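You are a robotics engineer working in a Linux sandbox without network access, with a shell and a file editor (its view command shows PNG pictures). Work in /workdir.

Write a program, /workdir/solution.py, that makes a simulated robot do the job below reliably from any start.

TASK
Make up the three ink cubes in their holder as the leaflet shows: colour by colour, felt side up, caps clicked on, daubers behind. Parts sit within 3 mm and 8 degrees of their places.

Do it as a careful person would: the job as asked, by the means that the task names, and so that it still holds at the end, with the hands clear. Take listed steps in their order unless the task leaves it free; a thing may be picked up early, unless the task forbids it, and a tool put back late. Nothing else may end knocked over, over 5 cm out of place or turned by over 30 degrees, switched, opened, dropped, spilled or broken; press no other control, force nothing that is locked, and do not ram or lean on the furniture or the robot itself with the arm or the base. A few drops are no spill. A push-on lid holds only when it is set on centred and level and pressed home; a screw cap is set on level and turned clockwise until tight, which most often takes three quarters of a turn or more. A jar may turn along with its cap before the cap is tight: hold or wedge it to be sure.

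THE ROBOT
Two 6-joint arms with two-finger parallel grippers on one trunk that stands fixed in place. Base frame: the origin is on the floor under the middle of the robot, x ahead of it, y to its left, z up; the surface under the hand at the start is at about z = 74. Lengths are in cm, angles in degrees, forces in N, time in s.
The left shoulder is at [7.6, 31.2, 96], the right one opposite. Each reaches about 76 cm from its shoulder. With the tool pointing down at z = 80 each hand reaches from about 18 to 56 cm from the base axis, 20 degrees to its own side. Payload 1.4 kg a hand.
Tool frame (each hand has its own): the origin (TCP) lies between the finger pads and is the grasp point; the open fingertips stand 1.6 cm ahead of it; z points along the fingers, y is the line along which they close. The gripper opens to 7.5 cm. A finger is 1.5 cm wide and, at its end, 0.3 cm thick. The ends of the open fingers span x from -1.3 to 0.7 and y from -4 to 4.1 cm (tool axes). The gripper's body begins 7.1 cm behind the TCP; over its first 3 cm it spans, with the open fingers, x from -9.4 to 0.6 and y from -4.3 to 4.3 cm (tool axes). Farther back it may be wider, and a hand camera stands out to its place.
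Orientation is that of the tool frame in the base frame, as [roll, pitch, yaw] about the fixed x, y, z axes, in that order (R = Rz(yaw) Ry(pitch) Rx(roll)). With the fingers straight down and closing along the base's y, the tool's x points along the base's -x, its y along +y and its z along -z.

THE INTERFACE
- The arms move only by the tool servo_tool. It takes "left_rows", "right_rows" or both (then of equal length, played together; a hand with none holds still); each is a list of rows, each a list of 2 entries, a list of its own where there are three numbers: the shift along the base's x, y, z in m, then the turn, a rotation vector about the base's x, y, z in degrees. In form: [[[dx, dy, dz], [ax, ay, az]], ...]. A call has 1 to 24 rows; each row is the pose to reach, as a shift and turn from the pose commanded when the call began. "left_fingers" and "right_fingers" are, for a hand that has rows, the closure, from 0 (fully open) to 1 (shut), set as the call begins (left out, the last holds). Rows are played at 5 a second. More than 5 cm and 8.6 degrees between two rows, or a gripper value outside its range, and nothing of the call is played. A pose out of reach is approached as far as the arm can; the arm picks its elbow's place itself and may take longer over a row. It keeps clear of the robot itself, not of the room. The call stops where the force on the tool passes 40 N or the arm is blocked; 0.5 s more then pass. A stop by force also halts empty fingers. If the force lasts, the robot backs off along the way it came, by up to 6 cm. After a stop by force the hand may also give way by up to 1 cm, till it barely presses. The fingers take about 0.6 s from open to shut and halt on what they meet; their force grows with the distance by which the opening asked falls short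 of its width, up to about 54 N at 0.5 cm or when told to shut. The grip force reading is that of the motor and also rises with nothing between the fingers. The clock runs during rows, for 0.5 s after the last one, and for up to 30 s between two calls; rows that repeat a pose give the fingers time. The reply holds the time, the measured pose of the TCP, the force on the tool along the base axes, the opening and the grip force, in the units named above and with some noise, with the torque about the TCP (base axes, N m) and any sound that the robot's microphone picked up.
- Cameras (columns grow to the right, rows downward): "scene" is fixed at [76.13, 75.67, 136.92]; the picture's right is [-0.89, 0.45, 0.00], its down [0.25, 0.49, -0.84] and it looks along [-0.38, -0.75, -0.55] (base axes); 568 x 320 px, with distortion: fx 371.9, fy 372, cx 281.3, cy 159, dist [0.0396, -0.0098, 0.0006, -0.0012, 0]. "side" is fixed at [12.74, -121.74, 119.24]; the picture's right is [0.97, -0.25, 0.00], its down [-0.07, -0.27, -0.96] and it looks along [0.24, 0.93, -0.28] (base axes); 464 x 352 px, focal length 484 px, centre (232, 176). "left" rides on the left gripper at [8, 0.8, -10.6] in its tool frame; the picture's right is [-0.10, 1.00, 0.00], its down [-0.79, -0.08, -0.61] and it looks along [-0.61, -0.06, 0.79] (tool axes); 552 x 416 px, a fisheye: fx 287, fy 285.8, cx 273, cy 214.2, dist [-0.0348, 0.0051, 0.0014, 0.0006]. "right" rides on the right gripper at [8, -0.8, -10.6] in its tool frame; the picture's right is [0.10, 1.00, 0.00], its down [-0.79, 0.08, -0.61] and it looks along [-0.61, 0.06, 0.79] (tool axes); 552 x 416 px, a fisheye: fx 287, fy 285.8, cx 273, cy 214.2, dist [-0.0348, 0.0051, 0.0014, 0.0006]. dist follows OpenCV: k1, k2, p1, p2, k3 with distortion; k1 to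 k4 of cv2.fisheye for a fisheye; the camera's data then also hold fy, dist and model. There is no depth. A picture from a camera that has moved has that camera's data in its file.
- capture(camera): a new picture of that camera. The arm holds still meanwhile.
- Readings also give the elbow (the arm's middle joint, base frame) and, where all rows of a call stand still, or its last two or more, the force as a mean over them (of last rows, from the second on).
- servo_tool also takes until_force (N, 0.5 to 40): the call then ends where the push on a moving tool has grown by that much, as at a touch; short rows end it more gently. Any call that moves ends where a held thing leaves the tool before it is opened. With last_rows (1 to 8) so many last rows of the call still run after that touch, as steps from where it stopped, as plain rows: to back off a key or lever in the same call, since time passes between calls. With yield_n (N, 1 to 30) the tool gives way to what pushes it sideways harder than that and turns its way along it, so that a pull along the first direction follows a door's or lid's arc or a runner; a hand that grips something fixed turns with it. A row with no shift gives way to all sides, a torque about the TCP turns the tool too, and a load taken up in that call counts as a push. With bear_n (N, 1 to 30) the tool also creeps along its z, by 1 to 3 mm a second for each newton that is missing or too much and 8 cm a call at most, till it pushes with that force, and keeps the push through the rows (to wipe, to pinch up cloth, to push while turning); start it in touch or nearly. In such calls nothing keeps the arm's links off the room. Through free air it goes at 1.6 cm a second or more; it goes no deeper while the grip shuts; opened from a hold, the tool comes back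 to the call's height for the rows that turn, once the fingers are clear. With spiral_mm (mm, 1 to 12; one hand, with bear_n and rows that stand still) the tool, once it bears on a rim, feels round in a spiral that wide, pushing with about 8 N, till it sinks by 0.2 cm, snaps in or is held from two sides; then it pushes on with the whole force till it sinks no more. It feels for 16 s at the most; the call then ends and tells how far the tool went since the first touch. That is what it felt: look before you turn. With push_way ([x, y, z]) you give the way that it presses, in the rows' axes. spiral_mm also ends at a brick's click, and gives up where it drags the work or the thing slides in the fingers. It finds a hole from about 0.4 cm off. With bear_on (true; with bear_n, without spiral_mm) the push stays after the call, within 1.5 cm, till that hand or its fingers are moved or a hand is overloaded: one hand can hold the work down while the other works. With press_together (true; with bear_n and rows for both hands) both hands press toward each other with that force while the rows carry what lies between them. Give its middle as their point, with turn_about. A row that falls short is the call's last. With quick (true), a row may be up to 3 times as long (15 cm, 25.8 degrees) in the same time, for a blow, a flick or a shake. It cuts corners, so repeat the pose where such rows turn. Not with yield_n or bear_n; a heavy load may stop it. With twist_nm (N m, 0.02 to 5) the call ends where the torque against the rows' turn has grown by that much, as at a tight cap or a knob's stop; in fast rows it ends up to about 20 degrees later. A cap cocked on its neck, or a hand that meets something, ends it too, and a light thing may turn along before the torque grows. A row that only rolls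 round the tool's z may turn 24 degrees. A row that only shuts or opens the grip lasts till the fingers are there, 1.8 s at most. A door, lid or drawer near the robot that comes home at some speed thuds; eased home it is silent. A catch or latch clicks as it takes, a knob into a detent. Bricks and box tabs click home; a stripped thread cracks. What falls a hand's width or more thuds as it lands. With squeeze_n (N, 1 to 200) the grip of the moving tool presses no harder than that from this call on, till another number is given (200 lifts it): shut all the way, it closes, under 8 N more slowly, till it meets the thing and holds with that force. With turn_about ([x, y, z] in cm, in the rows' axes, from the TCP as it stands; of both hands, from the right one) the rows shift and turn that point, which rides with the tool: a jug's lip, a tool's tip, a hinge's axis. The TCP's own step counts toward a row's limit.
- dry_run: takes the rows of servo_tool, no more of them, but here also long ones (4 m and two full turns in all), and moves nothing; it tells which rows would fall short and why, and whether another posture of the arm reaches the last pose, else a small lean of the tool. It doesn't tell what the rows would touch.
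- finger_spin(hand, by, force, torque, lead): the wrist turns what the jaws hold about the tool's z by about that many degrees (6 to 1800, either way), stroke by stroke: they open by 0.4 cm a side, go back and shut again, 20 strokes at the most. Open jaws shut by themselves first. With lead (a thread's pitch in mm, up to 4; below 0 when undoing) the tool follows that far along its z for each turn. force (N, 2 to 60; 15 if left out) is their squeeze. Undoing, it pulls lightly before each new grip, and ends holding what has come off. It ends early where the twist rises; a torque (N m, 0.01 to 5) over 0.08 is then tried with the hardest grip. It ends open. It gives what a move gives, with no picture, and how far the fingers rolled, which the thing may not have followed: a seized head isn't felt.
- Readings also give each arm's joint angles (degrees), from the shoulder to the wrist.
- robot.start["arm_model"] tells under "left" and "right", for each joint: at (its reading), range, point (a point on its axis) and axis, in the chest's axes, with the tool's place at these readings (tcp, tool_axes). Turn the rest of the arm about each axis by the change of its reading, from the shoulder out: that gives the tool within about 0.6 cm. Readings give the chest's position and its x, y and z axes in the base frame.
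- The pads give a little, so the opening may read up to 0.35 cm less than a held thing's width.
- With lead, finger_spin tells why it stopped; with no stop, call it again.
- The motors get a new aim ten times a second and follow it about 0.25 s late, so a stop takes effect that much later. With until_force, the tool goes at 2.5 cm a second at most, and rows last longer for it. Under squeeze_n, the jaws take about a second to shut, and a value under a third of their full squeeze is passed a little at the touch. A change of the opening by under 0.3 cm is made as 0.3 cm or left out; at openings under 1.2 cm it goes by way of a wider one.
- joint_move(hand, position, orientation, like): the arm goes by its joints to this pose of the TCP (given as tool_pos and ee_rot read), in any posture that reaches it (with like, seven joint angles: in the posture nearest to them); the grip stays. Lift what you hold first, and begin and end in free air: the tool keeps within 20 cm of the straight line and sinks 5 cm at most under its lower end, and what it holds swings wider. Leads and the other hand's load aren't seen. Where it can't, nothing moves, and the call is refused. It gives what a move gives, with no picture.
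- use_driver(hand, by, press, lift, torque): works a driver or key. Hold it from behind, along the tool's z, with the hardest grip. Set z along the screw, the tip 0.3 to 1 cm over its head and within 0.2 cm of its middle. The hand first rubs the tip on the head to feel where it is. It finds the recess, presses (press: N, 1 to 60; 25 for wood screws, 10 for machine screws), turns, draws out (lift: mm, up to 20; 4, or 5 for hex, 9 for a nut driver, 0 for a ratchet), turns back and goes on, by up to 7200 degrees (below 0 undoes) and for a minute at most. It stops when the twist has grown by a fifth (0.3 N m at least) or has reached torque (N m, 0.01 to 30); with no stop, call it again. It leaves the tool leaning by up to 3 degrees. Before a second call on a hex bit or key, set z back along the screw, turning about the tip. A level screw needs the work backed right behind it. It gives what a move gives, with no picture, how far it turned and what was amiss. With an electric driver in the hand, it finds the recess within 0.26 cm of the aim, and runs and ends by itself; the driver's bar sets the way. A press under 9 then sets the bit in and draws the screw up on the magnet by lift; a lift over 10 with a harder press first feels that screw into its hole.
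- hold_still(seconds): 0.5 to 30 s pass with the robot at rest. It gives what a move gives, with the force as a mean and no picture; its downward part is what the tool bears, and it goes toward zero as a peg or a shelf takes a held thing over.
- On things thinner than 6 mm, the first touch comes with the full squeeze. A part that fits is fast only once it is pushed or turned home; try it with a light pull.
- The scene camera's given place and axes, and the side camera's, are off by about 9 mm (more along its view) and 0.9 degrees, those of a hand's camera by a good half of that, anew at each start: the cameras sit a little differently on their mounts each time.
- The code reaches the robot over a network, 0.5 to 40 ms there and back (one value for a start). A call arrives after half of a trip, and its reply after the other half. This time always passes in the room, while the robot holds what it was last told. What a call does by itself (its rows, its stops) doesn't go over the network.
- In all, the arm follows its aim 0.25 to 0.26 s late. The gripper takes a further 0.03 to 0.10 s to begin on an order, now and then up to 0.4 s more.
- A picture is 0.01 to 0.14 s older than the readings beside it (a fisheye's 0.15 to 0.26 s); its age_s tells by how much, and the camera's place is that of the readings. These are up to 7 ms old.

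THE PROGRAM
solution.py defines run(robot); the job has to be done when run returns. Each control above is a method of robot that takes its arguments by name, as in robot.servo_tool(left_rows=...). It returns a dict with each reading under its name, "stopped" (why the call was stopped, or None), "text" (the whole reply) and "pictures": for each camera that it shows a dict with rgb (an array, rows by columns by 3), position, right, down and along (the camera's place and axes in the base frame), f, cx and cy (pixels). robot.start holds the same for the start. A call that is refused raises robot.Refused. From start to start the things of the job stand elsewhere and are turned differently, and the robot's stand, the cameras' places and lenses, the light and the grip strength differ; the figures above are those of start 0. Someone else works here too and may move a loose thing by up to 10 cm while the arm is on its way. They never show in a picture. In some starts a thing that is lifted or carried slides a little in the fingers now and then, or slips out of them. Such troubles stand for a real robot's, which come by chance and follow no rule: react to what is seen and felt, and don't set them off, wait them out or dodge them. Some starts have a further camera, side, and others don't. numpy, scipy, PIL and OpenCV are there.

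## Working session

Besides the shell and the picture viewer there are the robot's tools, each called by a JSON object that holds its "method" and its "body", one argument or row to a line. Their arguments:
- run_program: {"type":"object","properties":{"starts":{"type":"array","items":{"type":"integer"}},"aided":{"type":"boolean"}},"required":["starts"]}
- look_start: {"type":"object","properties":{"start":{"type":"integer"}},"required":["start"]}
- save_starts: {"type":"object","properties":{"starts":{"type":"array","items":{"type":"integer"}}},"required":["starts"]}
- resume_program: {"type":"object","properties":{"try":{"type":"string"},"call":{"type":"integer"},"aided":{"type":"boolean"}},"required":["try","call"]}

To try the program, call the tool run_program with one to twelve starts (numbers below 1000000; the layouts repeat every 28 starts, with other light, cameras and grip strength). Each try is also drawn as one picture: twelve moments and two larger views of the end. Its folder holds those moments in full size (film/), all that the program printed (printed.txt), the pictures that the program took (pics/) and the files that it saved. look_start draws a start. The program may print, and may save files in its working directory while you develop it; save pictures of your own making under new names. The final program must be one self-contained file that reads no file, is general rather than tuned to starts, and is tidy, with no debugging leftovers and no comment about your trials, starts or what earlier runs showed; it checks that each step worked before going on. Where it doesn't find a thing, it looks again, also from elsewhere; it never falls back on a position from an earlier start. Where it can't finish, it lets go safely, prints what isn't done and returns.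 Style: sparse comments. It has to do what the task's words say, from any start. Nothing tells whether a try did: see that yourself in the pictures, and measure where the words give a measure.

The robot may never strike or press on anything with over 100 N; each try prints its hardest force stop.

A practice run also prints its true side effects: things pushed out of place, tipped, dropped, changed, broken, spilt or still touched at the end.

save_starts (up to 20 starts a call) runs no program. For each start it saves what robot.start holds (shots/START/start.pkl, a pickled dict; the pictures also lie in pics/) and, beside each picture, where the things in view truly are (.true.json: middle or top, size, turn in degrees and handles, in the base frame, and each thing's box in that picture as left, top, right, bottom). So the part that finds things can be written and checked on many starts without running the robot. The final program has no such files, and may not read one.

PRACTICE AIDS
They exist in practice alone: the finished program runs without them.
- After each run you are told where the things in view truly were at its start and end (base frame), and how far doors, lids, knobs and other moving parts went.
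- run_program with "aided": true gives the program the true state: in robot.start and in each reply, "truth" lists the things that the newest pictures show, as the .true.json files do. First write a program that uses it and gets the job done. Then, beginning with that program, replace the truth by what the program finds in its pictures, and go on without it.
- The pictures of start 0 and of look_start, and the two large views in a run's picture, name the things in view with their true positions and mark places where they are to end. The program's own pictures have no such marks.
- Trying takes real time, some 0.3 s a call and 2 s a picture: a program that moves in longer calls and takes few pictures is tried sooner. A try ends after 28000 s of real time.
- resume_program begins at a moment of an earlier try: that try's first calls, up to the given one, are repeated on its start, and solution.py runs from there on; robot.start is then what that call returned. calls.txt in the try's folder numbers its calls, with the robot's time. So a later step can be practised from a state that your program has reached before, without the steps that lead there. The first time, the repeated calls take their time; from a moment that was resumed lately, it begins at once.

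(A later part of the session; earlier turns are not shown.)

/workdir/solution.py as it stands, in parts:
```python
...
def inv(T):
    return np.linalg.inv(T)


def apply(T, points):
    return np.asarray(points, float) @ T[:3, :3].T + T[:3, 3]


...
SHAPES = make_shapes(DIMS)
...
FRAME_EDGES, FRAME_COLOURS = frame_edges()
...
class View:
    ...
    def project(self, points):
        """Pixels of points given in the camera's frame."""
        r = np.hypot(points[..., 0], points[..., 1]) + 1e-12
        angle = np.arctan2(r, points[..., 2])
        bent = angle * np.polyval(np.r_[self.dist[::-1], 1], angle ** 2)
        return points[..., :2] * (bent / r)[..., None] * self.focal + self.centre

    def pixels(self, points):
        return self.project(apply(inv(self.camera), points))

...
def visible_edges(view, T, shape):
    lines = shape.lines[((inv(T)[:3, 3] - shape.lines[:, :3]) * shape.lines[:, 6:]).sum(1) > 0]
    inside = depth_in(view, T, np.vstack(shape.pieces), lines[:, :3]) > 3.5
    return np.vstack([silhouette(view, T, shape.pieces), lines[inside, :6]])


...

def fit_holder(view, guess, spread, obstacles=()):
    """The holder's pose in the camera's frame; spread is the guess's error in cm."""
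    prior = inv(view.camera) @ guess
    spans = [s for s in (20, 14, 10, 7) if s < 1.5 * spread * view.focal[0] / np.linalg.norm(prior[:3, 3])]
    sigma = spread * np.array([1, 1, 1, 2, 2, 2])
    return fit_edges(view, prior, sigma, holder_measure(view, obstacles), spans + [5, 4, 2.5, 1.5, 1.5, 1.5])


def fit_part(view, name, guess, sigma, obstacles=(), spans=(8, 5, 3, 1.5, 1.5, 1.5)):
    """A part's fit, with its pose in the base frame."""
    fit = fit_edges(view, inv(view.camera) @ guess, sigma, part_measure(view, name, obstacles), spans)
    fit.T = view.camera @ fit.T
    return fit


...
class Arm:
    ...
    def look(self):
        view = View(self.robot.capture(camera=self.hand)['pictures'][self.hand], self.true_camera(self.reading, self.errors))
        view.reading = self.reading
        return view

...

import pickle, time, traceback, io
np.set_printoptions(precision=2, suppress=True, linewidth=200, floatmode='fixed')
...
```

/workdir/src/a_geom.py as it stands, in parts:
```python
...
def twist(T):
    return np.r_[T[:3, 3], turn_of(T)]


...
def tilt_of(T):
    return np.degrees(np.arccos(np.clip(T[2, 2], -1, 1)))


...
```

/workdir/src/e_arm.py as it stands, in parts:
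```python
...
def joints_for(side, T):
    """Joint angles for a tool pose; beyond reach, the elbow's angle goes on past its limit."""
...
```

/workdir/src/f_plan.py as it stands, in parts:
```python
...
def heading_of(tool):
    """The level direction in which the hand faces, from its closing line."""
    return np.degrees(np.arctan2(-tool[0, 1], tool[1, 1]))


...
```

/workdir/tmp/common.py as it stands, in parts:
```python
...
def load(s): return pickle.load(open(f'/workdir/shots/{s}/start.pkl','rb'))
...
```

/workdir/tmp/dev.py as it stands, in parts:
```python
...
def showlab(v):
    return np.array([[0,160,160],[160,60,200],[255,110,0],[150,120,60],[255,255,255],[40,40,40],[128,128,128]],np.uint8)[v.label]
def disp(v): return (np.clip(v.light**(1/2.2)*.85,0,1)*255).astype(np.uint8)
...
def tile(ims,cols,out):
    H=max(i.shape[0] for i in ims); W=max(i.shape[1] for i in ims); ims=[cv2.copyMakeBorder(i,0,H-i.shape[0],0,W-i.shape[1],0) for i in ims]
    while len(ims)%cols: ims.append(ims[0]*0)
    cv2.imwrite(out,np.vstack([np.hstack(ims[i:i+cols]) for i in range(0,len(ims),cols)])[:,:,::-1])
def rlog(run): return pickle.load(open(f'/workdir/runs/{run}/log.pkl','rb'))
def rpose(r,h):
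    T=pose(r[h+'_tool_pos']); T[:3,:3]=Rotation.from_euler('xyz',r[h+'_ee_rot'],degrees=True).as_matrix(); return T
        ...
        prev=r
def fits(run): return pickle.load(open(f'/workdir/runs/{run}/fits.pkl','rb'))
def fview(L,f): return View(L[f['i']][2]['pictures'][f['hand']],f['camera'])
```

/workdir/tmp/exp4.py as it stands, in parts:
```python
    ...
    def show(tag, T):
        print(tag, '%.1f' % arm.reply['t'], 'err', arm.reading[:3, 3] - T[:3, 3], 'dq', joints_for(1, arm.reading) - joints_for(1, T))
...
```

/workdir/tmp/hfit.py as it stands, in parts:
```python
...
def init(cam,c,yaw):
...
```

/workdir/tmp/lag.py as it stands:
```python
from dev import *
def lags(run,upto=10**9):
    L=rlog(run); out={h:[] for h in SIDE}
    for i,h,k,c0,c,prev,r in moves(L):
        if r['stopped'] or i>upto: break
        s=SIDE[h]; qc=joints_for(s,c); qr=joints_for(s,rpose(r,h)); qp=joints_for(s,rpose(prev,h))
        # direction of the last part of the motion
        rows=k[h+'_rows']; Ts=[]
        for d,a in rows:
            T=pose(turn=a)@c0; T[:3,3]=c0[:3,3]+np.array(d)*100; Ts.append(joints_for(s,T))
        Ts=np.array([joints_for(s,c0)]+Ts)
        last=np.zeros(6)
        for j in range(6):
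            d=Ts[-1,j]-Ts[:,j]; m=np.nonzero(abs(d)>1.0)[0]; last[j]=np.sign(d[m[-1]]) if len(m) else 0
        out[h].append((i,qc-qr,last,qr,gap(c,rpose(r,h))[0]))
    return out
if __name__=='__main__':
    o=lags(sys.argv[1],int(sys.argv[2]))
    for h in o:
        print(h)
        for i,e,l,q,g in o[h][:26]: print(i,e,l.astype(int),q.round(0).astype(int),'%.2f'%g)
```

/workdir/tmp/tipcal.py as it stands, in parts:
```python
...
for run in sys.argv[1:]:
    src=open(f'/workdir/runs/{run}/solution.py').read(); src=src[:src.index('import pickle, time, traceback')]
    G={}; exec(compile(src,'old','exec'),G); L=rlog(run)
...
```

```bash
cd /workdir/tmp && cat > l10.py <<'E'
from lag import *
o=lags(sys.argv[1]); a,b=int(sys.argv[2]),int(sys.argv[3]); L=rlog(sys.argv[1])
for h in o:
    for i,e,l,q,g in o[h]:
        if a<=i<=b: print(i,h[0],len(L[i][1][h+'_rows']),e,l.astype(int),q.round(0).astype(int),'%.2f'%g,rpose(L[i][2],h)[:3,3],L[i][2][h+'_contact_force'],'%.1f'%(L[i][2]['t']))
E
python l10.py 013_start1 114 159
```

```text
114 r 4 [-0.05  0.23 -0.25  0.32 -0.2   0.08] [ 0 -1 -1  0  0  0] [ 37  68  46  46 106  31] 0.15 [52.2   1.71 77.57] [-0.6, -1.4, -0.5] 163.2
115 r 4 [-0.01  0.32 -0.19  0.15 -0.05  0.12] [0 0 0 0 0 0] [ 37  68  46  46 106  31] 0.23 [52.19  1.7  77.66] [0.1, -1.3, -0.1] 164.7
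116 r 5 [-0.08 -0.72  0.7  -0.66 -0.02  0.28] [ 0 -1 -1  1  0  0] [ 37  67  40  54 106  31] 0.40 [52.15  1.71 81.64] [0.3, 0.3, -0.9] 166.2
118 r 13 [ 0.07  0.35 -0.35  0.13 -0.12 -0.13] [-1  1  1 -1 -1 -1] [ 13  71  33  51  84 -12] 0.19 [ 62.88 -15.67  81.31] [-3.8, -0.6, -0.1] 169.4
120 r 5 [-0.13  0.44 -0.09 -0.03 -0.2  -0.03] [ 0  1 -1  0 -1 -1] [ 13  77  28  50  82 -16] 0.40 [ 63.67 -15.64  78.06] [0.8, 1.2, -0.1] 171.1
122 r 5 [ 0.02 -1.97  1.32 -0.83  0.32  0.26] [ 0 -1 -1  1  0  0] [ 13  78  22  56  82 -16] 1.37 [ 63.02 -15.76  79.69] [2.9, 0.0, 0.0] 172.6
123 r 11 [-0.09  1.54 -1.1   1.22  0.02  0.04] [ 1 -1  1 -1  1  1] [15 49 56 56 90 -3] 0.87 [ 55.28 -17.42  88.59] [-3.4, -1.5, -0.4] 175.4
125 r 24 [ 0.06 -0.95  1.28 -0.78  0.13  0.12] [ 1  1 -1 -1  1  1] [-3 81 34 15 84 84] 0.44 [ 76.5  -27.53  79.26] [3.1, -1.1, 0.2] 183.6
126 r 2 [ 0.15  0.44  1.39  2.44  0.33 -0.1 ] [ 0  1  0 -1  0  0] [-3 82 33 11 83 85] 2.67 [ 77.78 -27.66  80.79] [2.3, 0.5, 1.5] 184.6
128 r 4 [ 0.06 -0.59 -0.16  0.4   0.19 -0.25] [ 0 -1  0  1  0  0] [-3 79 36 16 84 85] 0.68 [ 76.43 -27.51  80.73] [-0.5, -0.1, -0.7] 185.9
129 r 23 [ 0.05 -0.38  0.07  0.27  0.03 -0.33] [ 1 -1  1  1  1 -1] [ 2 52 51 51 89 -3] 0.30 [ 60.49 -28.2   89.47] [0.8, 0.3, 0.7] 191.1
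131 r 11 [-0.07  0.43 -0.14 -0.46 -0.26 -0.21] [ 1  1  1 -1 -1 -1] [ 13  67  37  50  83 -13] 0.32 [ 62.44 -16.37  82.11] [-3.3, -0.5, -1.2] 193.9
133 r 8 [ 0.03  0.83 -0.92  0.35 -0.29 -0.26] [ 0  1  1 -1 -1 -1] [ 13  71  41  42  82 -16] 0.36 [ 62.71 -15.94  77.19] [-0.6, 0.4, 0.0] 196.0
134 r 2 [ 0.05  0.59 -0.88  0.55 -0.21 -0.12] [0 0 0 0 0 0] [ 13  72  40  43  82 -16] 0.19 [ 62.74 -15.91  77.21] [-1.3, -0.7, -0.1] 197.0
135 r 2 [ 0.06  0.4  -0.81  0.6  -0.22 -0.1 ] [0 0 0 0 0 0] [ 13  72  40  43  82 -16] 0.12 [ 62.72 -15.92  77.26] [-0.8, -0.3, -0.4] 197.9
137 r 4 [ 0.01 -1.44  1.11 -0.81 -0.13 -0.09] [ 0 -1 -1  1  0  0] [ 13  72  35  49  82 -16] 0.95 [ 62.63 -16.    79.06] [3.9, 0.0, -0.5] 199.2
138 r 23 [-0.08  0.53 -0.06 -0.01  0.2   0.28] [-1  1  1 -1  1  1] [10 56 67 31 88 83] 0.51 [ 62.09 -15.28  81.18] [-0.6, 0.9, 0.5] 204.4
140 r 8 [-0.14  0.33  0.18 -0.29 -0.11 -0.15] [-1  1  1 -1 -1  0] [ 8 60 71 24 87 83] 0.40 [ 61.54 -16.41  76.23] [-0.4, 0.0, -0.2] 206.7
141 r 2 [-0.15  0.04  0.15 -0.14 -0.31 -0.3 ] [0 0 0 0 0 0] [ 8 60 71 24 87 83] 0.13 [ 61.57 -16.4   76.26] [1.2, -0.4, 0.5] 207.6
142 r 2 [-0.14 -0.38  0.4  -0.53 -0.38 -0.15] [0 0 0 0 0 0] [ 8 60 71 24 87 82] 0.28 [ 61.47 -16.41  76.21] [-3.4, -0.4, 0.5] 208.5
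143 r 2 [-0.16 -0.42 -0.18  0.14 -0.44 -0.18] [0 0 0 0 0 0] [ 8 59 72 23 87 82] 0.54 [ 61.49 -16.36  76.28] [0.2, 0.9, 0.1] 209.4
144 r 2 [-0.23 -0.39 -0.3   0.08 -0.51 -0.14] [0 0 0 0 0 0] [ 9 59 72 24 87 82] 0.63 [ 61.5  -16.3   76.51] [0.1, -0.7, -0.4] 210.3
145 r 2 [-0.18 -0.42 -0.12 -0.1  -0.57 -0.14] [0 0 0 0 0 0] [ 8 59 71 24 87 82] 0.59 [ 61.63 -16.37  76.68] [0.0, -0.4, -1.0] 211.3
146 r 7 [-0.03  0.86 -0.03  0.49  0.12 -0.33] [0 1 0 0 0 0] [ 8 60 72 23 86 82] 1.03 [ 61.33 -16.48  75.96] [-0.1, 0.3, 1.3] 213.2
147 r 16 [-0.25  0.86 -0.12  0.62  0.07 -0.49] [-1  1 -1  1 -1 -1] [ 3 61 68 25 84 78] 1.03 [ 62.52 -20.93  76.  ] [1.8, 0.9, 0.5] 216.9
148 r 3 [-0.03 -0.23 -0.43  0.36 -0.12 -0.19] [ 0 -1  0  0  0  0] [ 3 61 68 25 83 78] 0.44 [ 62.53 -20.95  76.11] [2.6, 0.4, -0.4] 218.0
149 r 6 [-0.13 -0.32 -0.42  0.26 -0.4  -0.17] [ 0 -1 -1  1  0  0] [ 3 56 66 33 83 78] 0.57 [ 62.64 -20.94  81.42] [0.7, 0.1, -0.6] 219.8
151 r 22 [-0.01  0.47  3.07 -0.62 -0.37 -0.11] [ 1 -1  1 -1 -1 -1] [  8  71  27  55  78 -23] 2.32 [ 64.35 -19.95  83.79] [-0.2, 0.3, -0.1] 224.8
153 r 10 [ 0.41  3.41 -1.15 -4.79  0.82  0.53] [ 1  1  1 -1  1  1] [  9  70  43  48  79 -18] 2.67 [ 60.87 -19.75  77.06] [-8.5, -2.9, 7.3] 227.3
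154 r 3 [ 0.61  3.59 -0.49 -9.21  1.37  0.25] [ 0  0  0 -1  0  0] [  9  71  41  49  80 -18] 3.69 [ 60.9  -19.76  77.1 ] [-4.5, -3.8, 12.1] 228.4
155 r 3 [  0.67   4.42  -0.93 -12.83   1.69   0.12] [ 0  0  0 -1  0  0] [  9  71  42  49  80 -18] 4.89 [ 60.95 -19.7   77.11] [-9.4, -4.9, 15.4] 229.6
156 r 3 [  0.75   4.54   0.14 -17.52   2.01   0.08] [ 0  0  0 -1  0  0] [  9  71  40  50  80 -18] 6.07 [ 61.06 -19.7   77.08] [-13.7, -6.2, 17.6] 230.7
157 r 3 [  0.9    5.49  -0.37 -21.12   2.53   0.09] [ 0  0  0 -1  0  0] [  9  71  40  49  80 -18] 7.27 [ 61.13 -19.7   77.03] [-18.0, -6.9, 21.7] 231.8
158 r 3 [  1.01   6.41  -0.7  -24.85   2.94  -0.03] [ 0  1  0 -1  0  0] [  9  71  40  49  80 -18] 8.43 [ 61.22 -19.69  77.02] [-22.4, -8.0, 25.2] 232.9
```

```bash
cd /workdir/tmp && cat > replay.py <<'E'
# replay a logged run through the solution.py stored with it, collecting the fits it made
import sys,pickle,io,contextlib
def replay(run):
    src=open(f'/workdir/runs/{run}/solution.py').read(); src=src[:src.index('import pickle, time, traceback')]
    G={'trace':lambda *a,**k:None}; exec(compile(src,'old','exec'),G); L=pickle.load(open(f'/workdir/runs/{run}/log.pkl','rb'))
    class Fake:
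        start=L[0][2]; i=0
        class Refused(Exception): pass
        def __getattr__(s,n):
            def f(**k):
                Fake.i+=1; assert L[Fake.i][0]==n,(Fake.i,n); return L[Fake.i][2]
            return f
    F=[]; V={}; look=G['Arm'].look
    def plain(x):
        if type(x).__name__=='Name': return tuple(x)
        return x
    def look2(self):
        v=look(self); v.index=Fake.i; v.tool=self.tool; v.hand=self.hand; v.width=self.width
        sc=jobs[0].scene
        V[Fake.i]=dict(i=Fake.i,hand=self.hand,camera=v.camera.copy(),tool=v.tool,holder=None if sc.holder is None else sc.holder.copy(),loose={tuple(n):T.copy() for n,T in sc.loose.items()},seated=[tuple(n) for n in sc.seated],errors=self.errors.copy()); return v
    G['Arm'].look=look2
    for fn in ('fit_part','fit_holder'):
        def wrap(fn=fn,f=G[fn]):
            def g(view,*a,**k):
                r=f(view,*a,**k)
                F.append(dict(fn=fn,by=sys._getframe(1).f_code.co_name,i=view.index,camera=view.camera.copy(),tool=view.tool,hand=view.hand,width=view.width,args=[plain(x) for x in a],kw=k,T=r.T.copy(),found=r.found,sought=r.sought)); return r
            G[fn]=g
        wrap()
    jobs=[]; init=G['Job'].__init__
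    def init2(s,r): jobs.append(s); init(s,r)
    G['Job'].__init__=init2
    with contextlib.redirect_stdout(io.StringIO()):
        try: G['run'](Fake())
        except Exception as e: print(repr(e),file=sys.stderr)
    pickle.dump(F,open(f'/workdir/runs/{run}/fits.pkl','wb')); pickle.dump(V,open(f'/workdir/runs/{run}/views.pkl','wb')); return F,jobs[0]
if __name__=='__main__':
    for run in sys.argv[1:]:
        F,job=replay(run); print(run,len(F))
        for a in job.arms: print(a.errors.round(2).tolist())
E
cat > show.py <<'E'
# show.py RUN i j k ... : pictures with the fits made on them (red: guess, green: result)
from dev import *
import os
run=sys.argv[1]
if not os.path.exists(f'/workdir/runs/{run}/views.pkl'): os.system(f'python replay.py {run} >/dev/null')
L=rlog(run); F=fits(run); V=pickle.load(open(f'/workdir/runs/{run}/views.pkl','rb')); ims=[]
full='full' in sys.argv; lab='lab' in sys.argv; bare='bare' in sys.argv
for i in [int(a) for a in sys.argv[2:] if a.isdigit()]:
    while L[i][0]!='capture': i-=1
    v=fview(L,V[i]); z=1.1 if full else 2.0
    im=cv2.resize(showlab(v) if lab else disp(v),None,fx=z,fy=z,interpolation=cv2.INTER_CUBIC)
    def dots(px,c):
        for p in px: cv2.circle(im,tuple(np.rint(((p+.5)*z-.5)*16).astype(int)),12,c,-1,cv2.LINE_AA,4)
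    for f in F:
        if f['i']!=i or bare: continue
        if f['fn']=='fit_holder':
            dots(v.pixels(apply(f['args'][0],FRAME_EDGES[:,:3])),(255,0,0)); dots(v.project(apply(f['T'],FRAME_EDGES[:,:3])),(0,255,0))
        else:
            sh=SHAPES[f['args'][0][1]]
            for T,c in ((f['args'][1],(255,0,0)),(f['T'],(0,255,0))):
                T=inv(f['camera'])@T; dots(v.project(apply(T,visible_edges(v,T,sh)[:,:3])),c)
    im=np.ascontiguousarray(im[::-1,::-1])
    if not full: im=im[int(110*z):int(390*z),int(130*z):int(430*z)].copy()
    cv2.putText(im,str(i),(5,25),0,.8,(255,255,0),2); ims.append(im)
tile(ims,min(3,len(ims)),'a.png')
E
python replay.py 013_start1; python show.py 013_start1 119 121 132 136 152 179
```

```text
013_start1 184
[-2.7, -1.22, 0.1, 0.14, -0.16, -2.68, 1.3, 0.13, 0.6, -0.42, 0.16, 0.96, 0.24, -0.06, 0.01]
[2.09, -0.66, -0.76, -2.86, 0.62, 2.64, 1.47, -1.09, -1.33, -1.16, -0.25, 0.25, 0.39, 0.27, -0.13]
```

View /workdir/tmp/a.png

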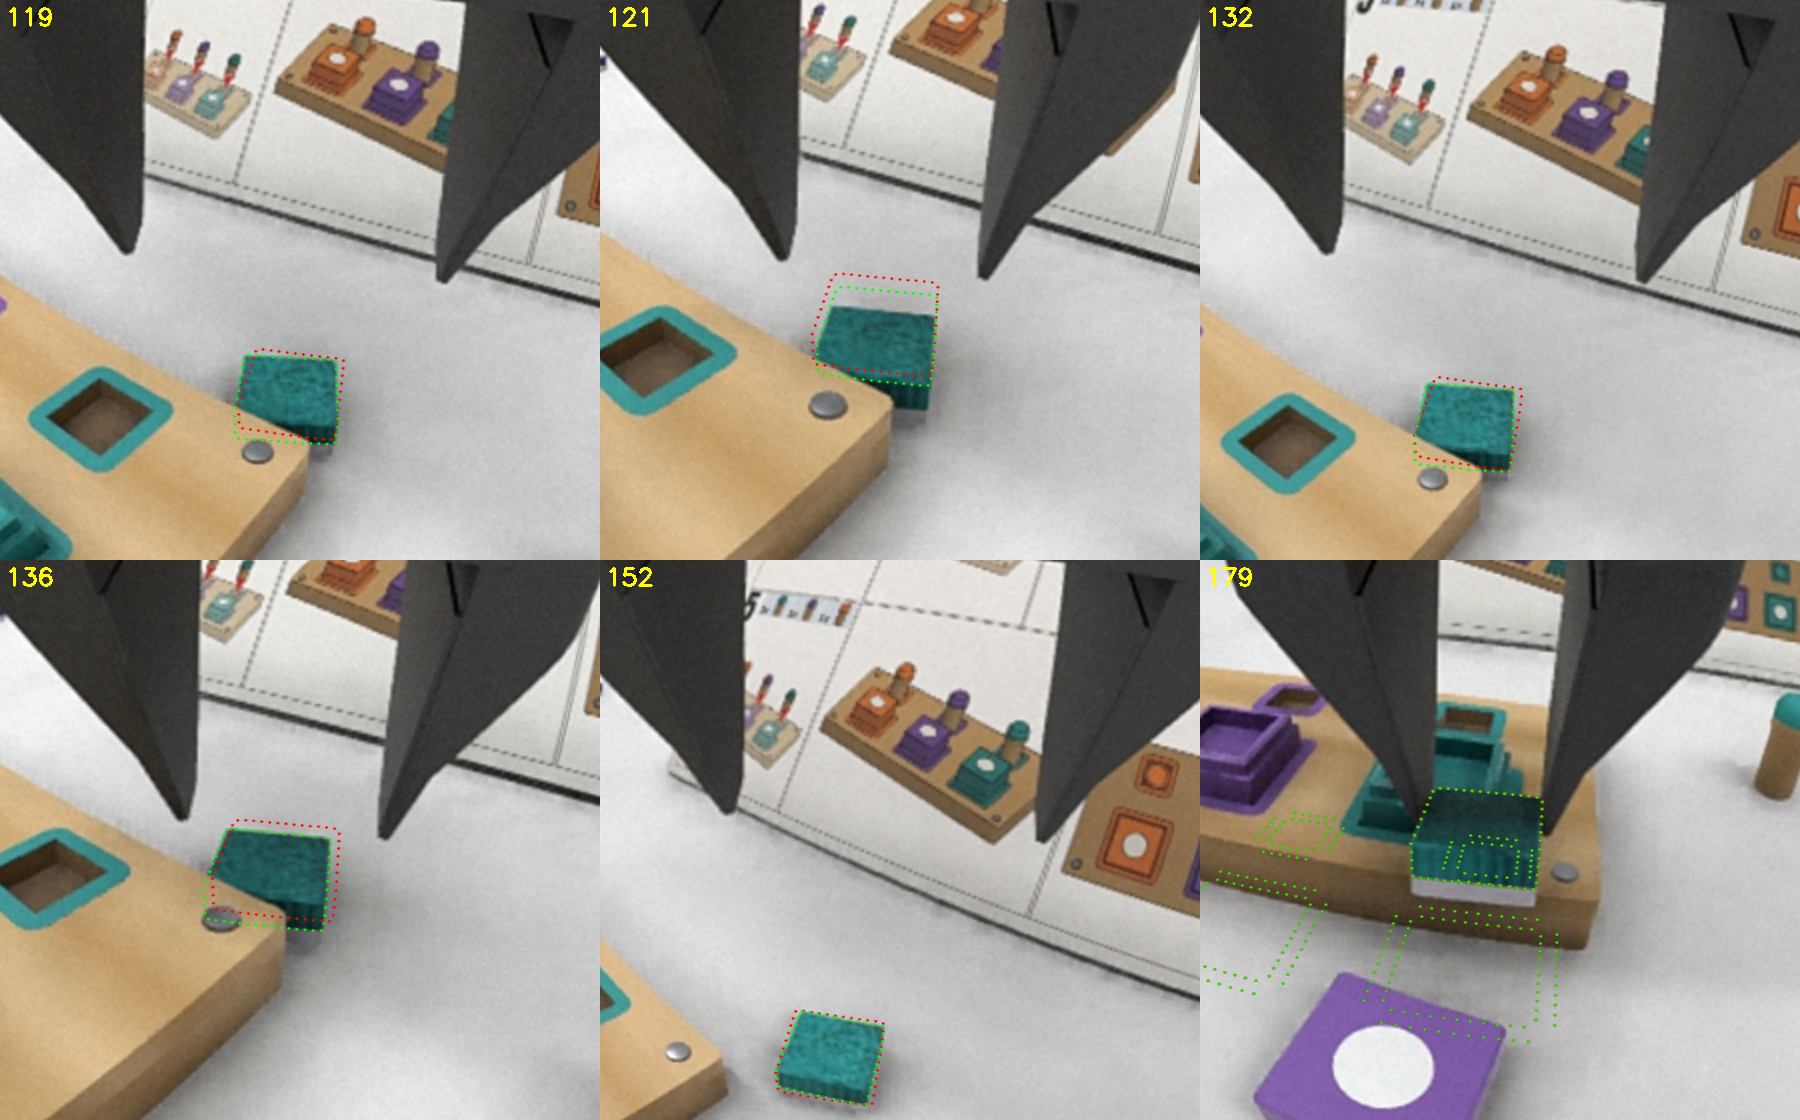

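```bash
cd /workdir/tmp && cat > l11.py <<'E'
from dev import *
run='013_start1'; L=rlog(run); V=pickle.load(open(f'/workdir/runs/{run}/views.pkl','rb'))
for i in (53,177,179,203):
    v=V[i]; print(i,v['tool'][:3,3],tilt_of(v['tool']),heading_of(v['tool']),v['camera'][:3,3],twist(v['holder']),L[i-1][2]['right_tool_pos'],L[i-1][2]['right_ee_rot'],L[i-1][2]['right_joint angles'],joints_for(-1,rpose(L[i-1][2],'right')),L[i][2]['pictures']['right']['position'])
print(L[178][2]['text'][-500:])
E
python l11.py; python show.py 013_start1 53 177 179 203 127 124 full
```

```text
53 [ 53.47 -10.37  80.96] 165.01022871981615 2.084408045857183 [ 44.26 -11.7   89.21] [53.37 -3.03 76.    0.    0.    2.14] [52.35, -12.8, 80.94] [-178.3, 11.2, -176.9] [20.5, 58.4, 0.0, 55.6, 55.8, 94.9, 17.1] [20.53 58.41 55.5  55.89 94.96 17.15] [ 42.49 -13.84  89.81]
177 [ 64.88 -17.17  80.52] 149.13212310870608 29.22903890906086 [ 55.64 -23.51  85.93] [53.37 -3.03 76.    0.    0.    2.14] [63.64, -19.59, 80.2] [179.7, 27.4, -150.4] [8.9, 69.2, 0.0, 38.5, 46.5, 80.4, -18.6] [  8.86  69.33  38.21  46.69  80.34 -18.6 ] [ 53.62 -26.22  85.91]
179 [ 52.98 -10.77  82.41] 149.44007427363601 2.4383606852074453 [ 41.9  -12.23  87.88] [53.37 -3.03 76.    0.    0.    2.14] [51.67, -13.32, 81.75] [-176.8, 26.4, -175.5] [22.4, 41.7, 0.0, 86.4, 27.5, 100.9, 16.2] [ 22.35  41.69  86.42  27.51 100.91  16.24] [ 39.88 -14.43  87.74]
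203 [ 53.31 -10.62  81.97] 164.7145667182773 2.5825327347698126 [ 44.07 -12.14  90.16] [53.37 -3.03 76.    0.    0.    2.14] [52.16, -13.04, 81.91] [-179.1, 11.5, -176.6] [20.1, 56.4, 0.0, 57.1, 55.8, 94.2, 16.5] [20.13 56.33 57.22 55.68 94.15 16.43] [ 42.28 -14.24  90.74]
22.39]
right_tool_pos: [51.67, -13.32, 81.75]
right_ee_rot: [-176.8, 26.4, -175.5]
right_contact_force: [-0.3, 0.6, 1.0]
right_moment: [-0.05, 0.09, -0.01]
right_width: 2.7
right_gripper_force: 26.4
right_joint angles: [22.4, 41.7, 0.0, 86.4, 27.5, 100.9, 16.2]
right_elbow: [24.09, -22.59, 115.7]
right joints allow a turn about the tool's z of: [100.0, -140.0]
chest position: [-0.0, -0.02, 95.99]
chest axes: [[1.0, 0.0, 0.0], [0.0, 1.0, 0.0], [0.0, 0.0, 1.0]]
stops so far: 1, the hardest at 40 N
```

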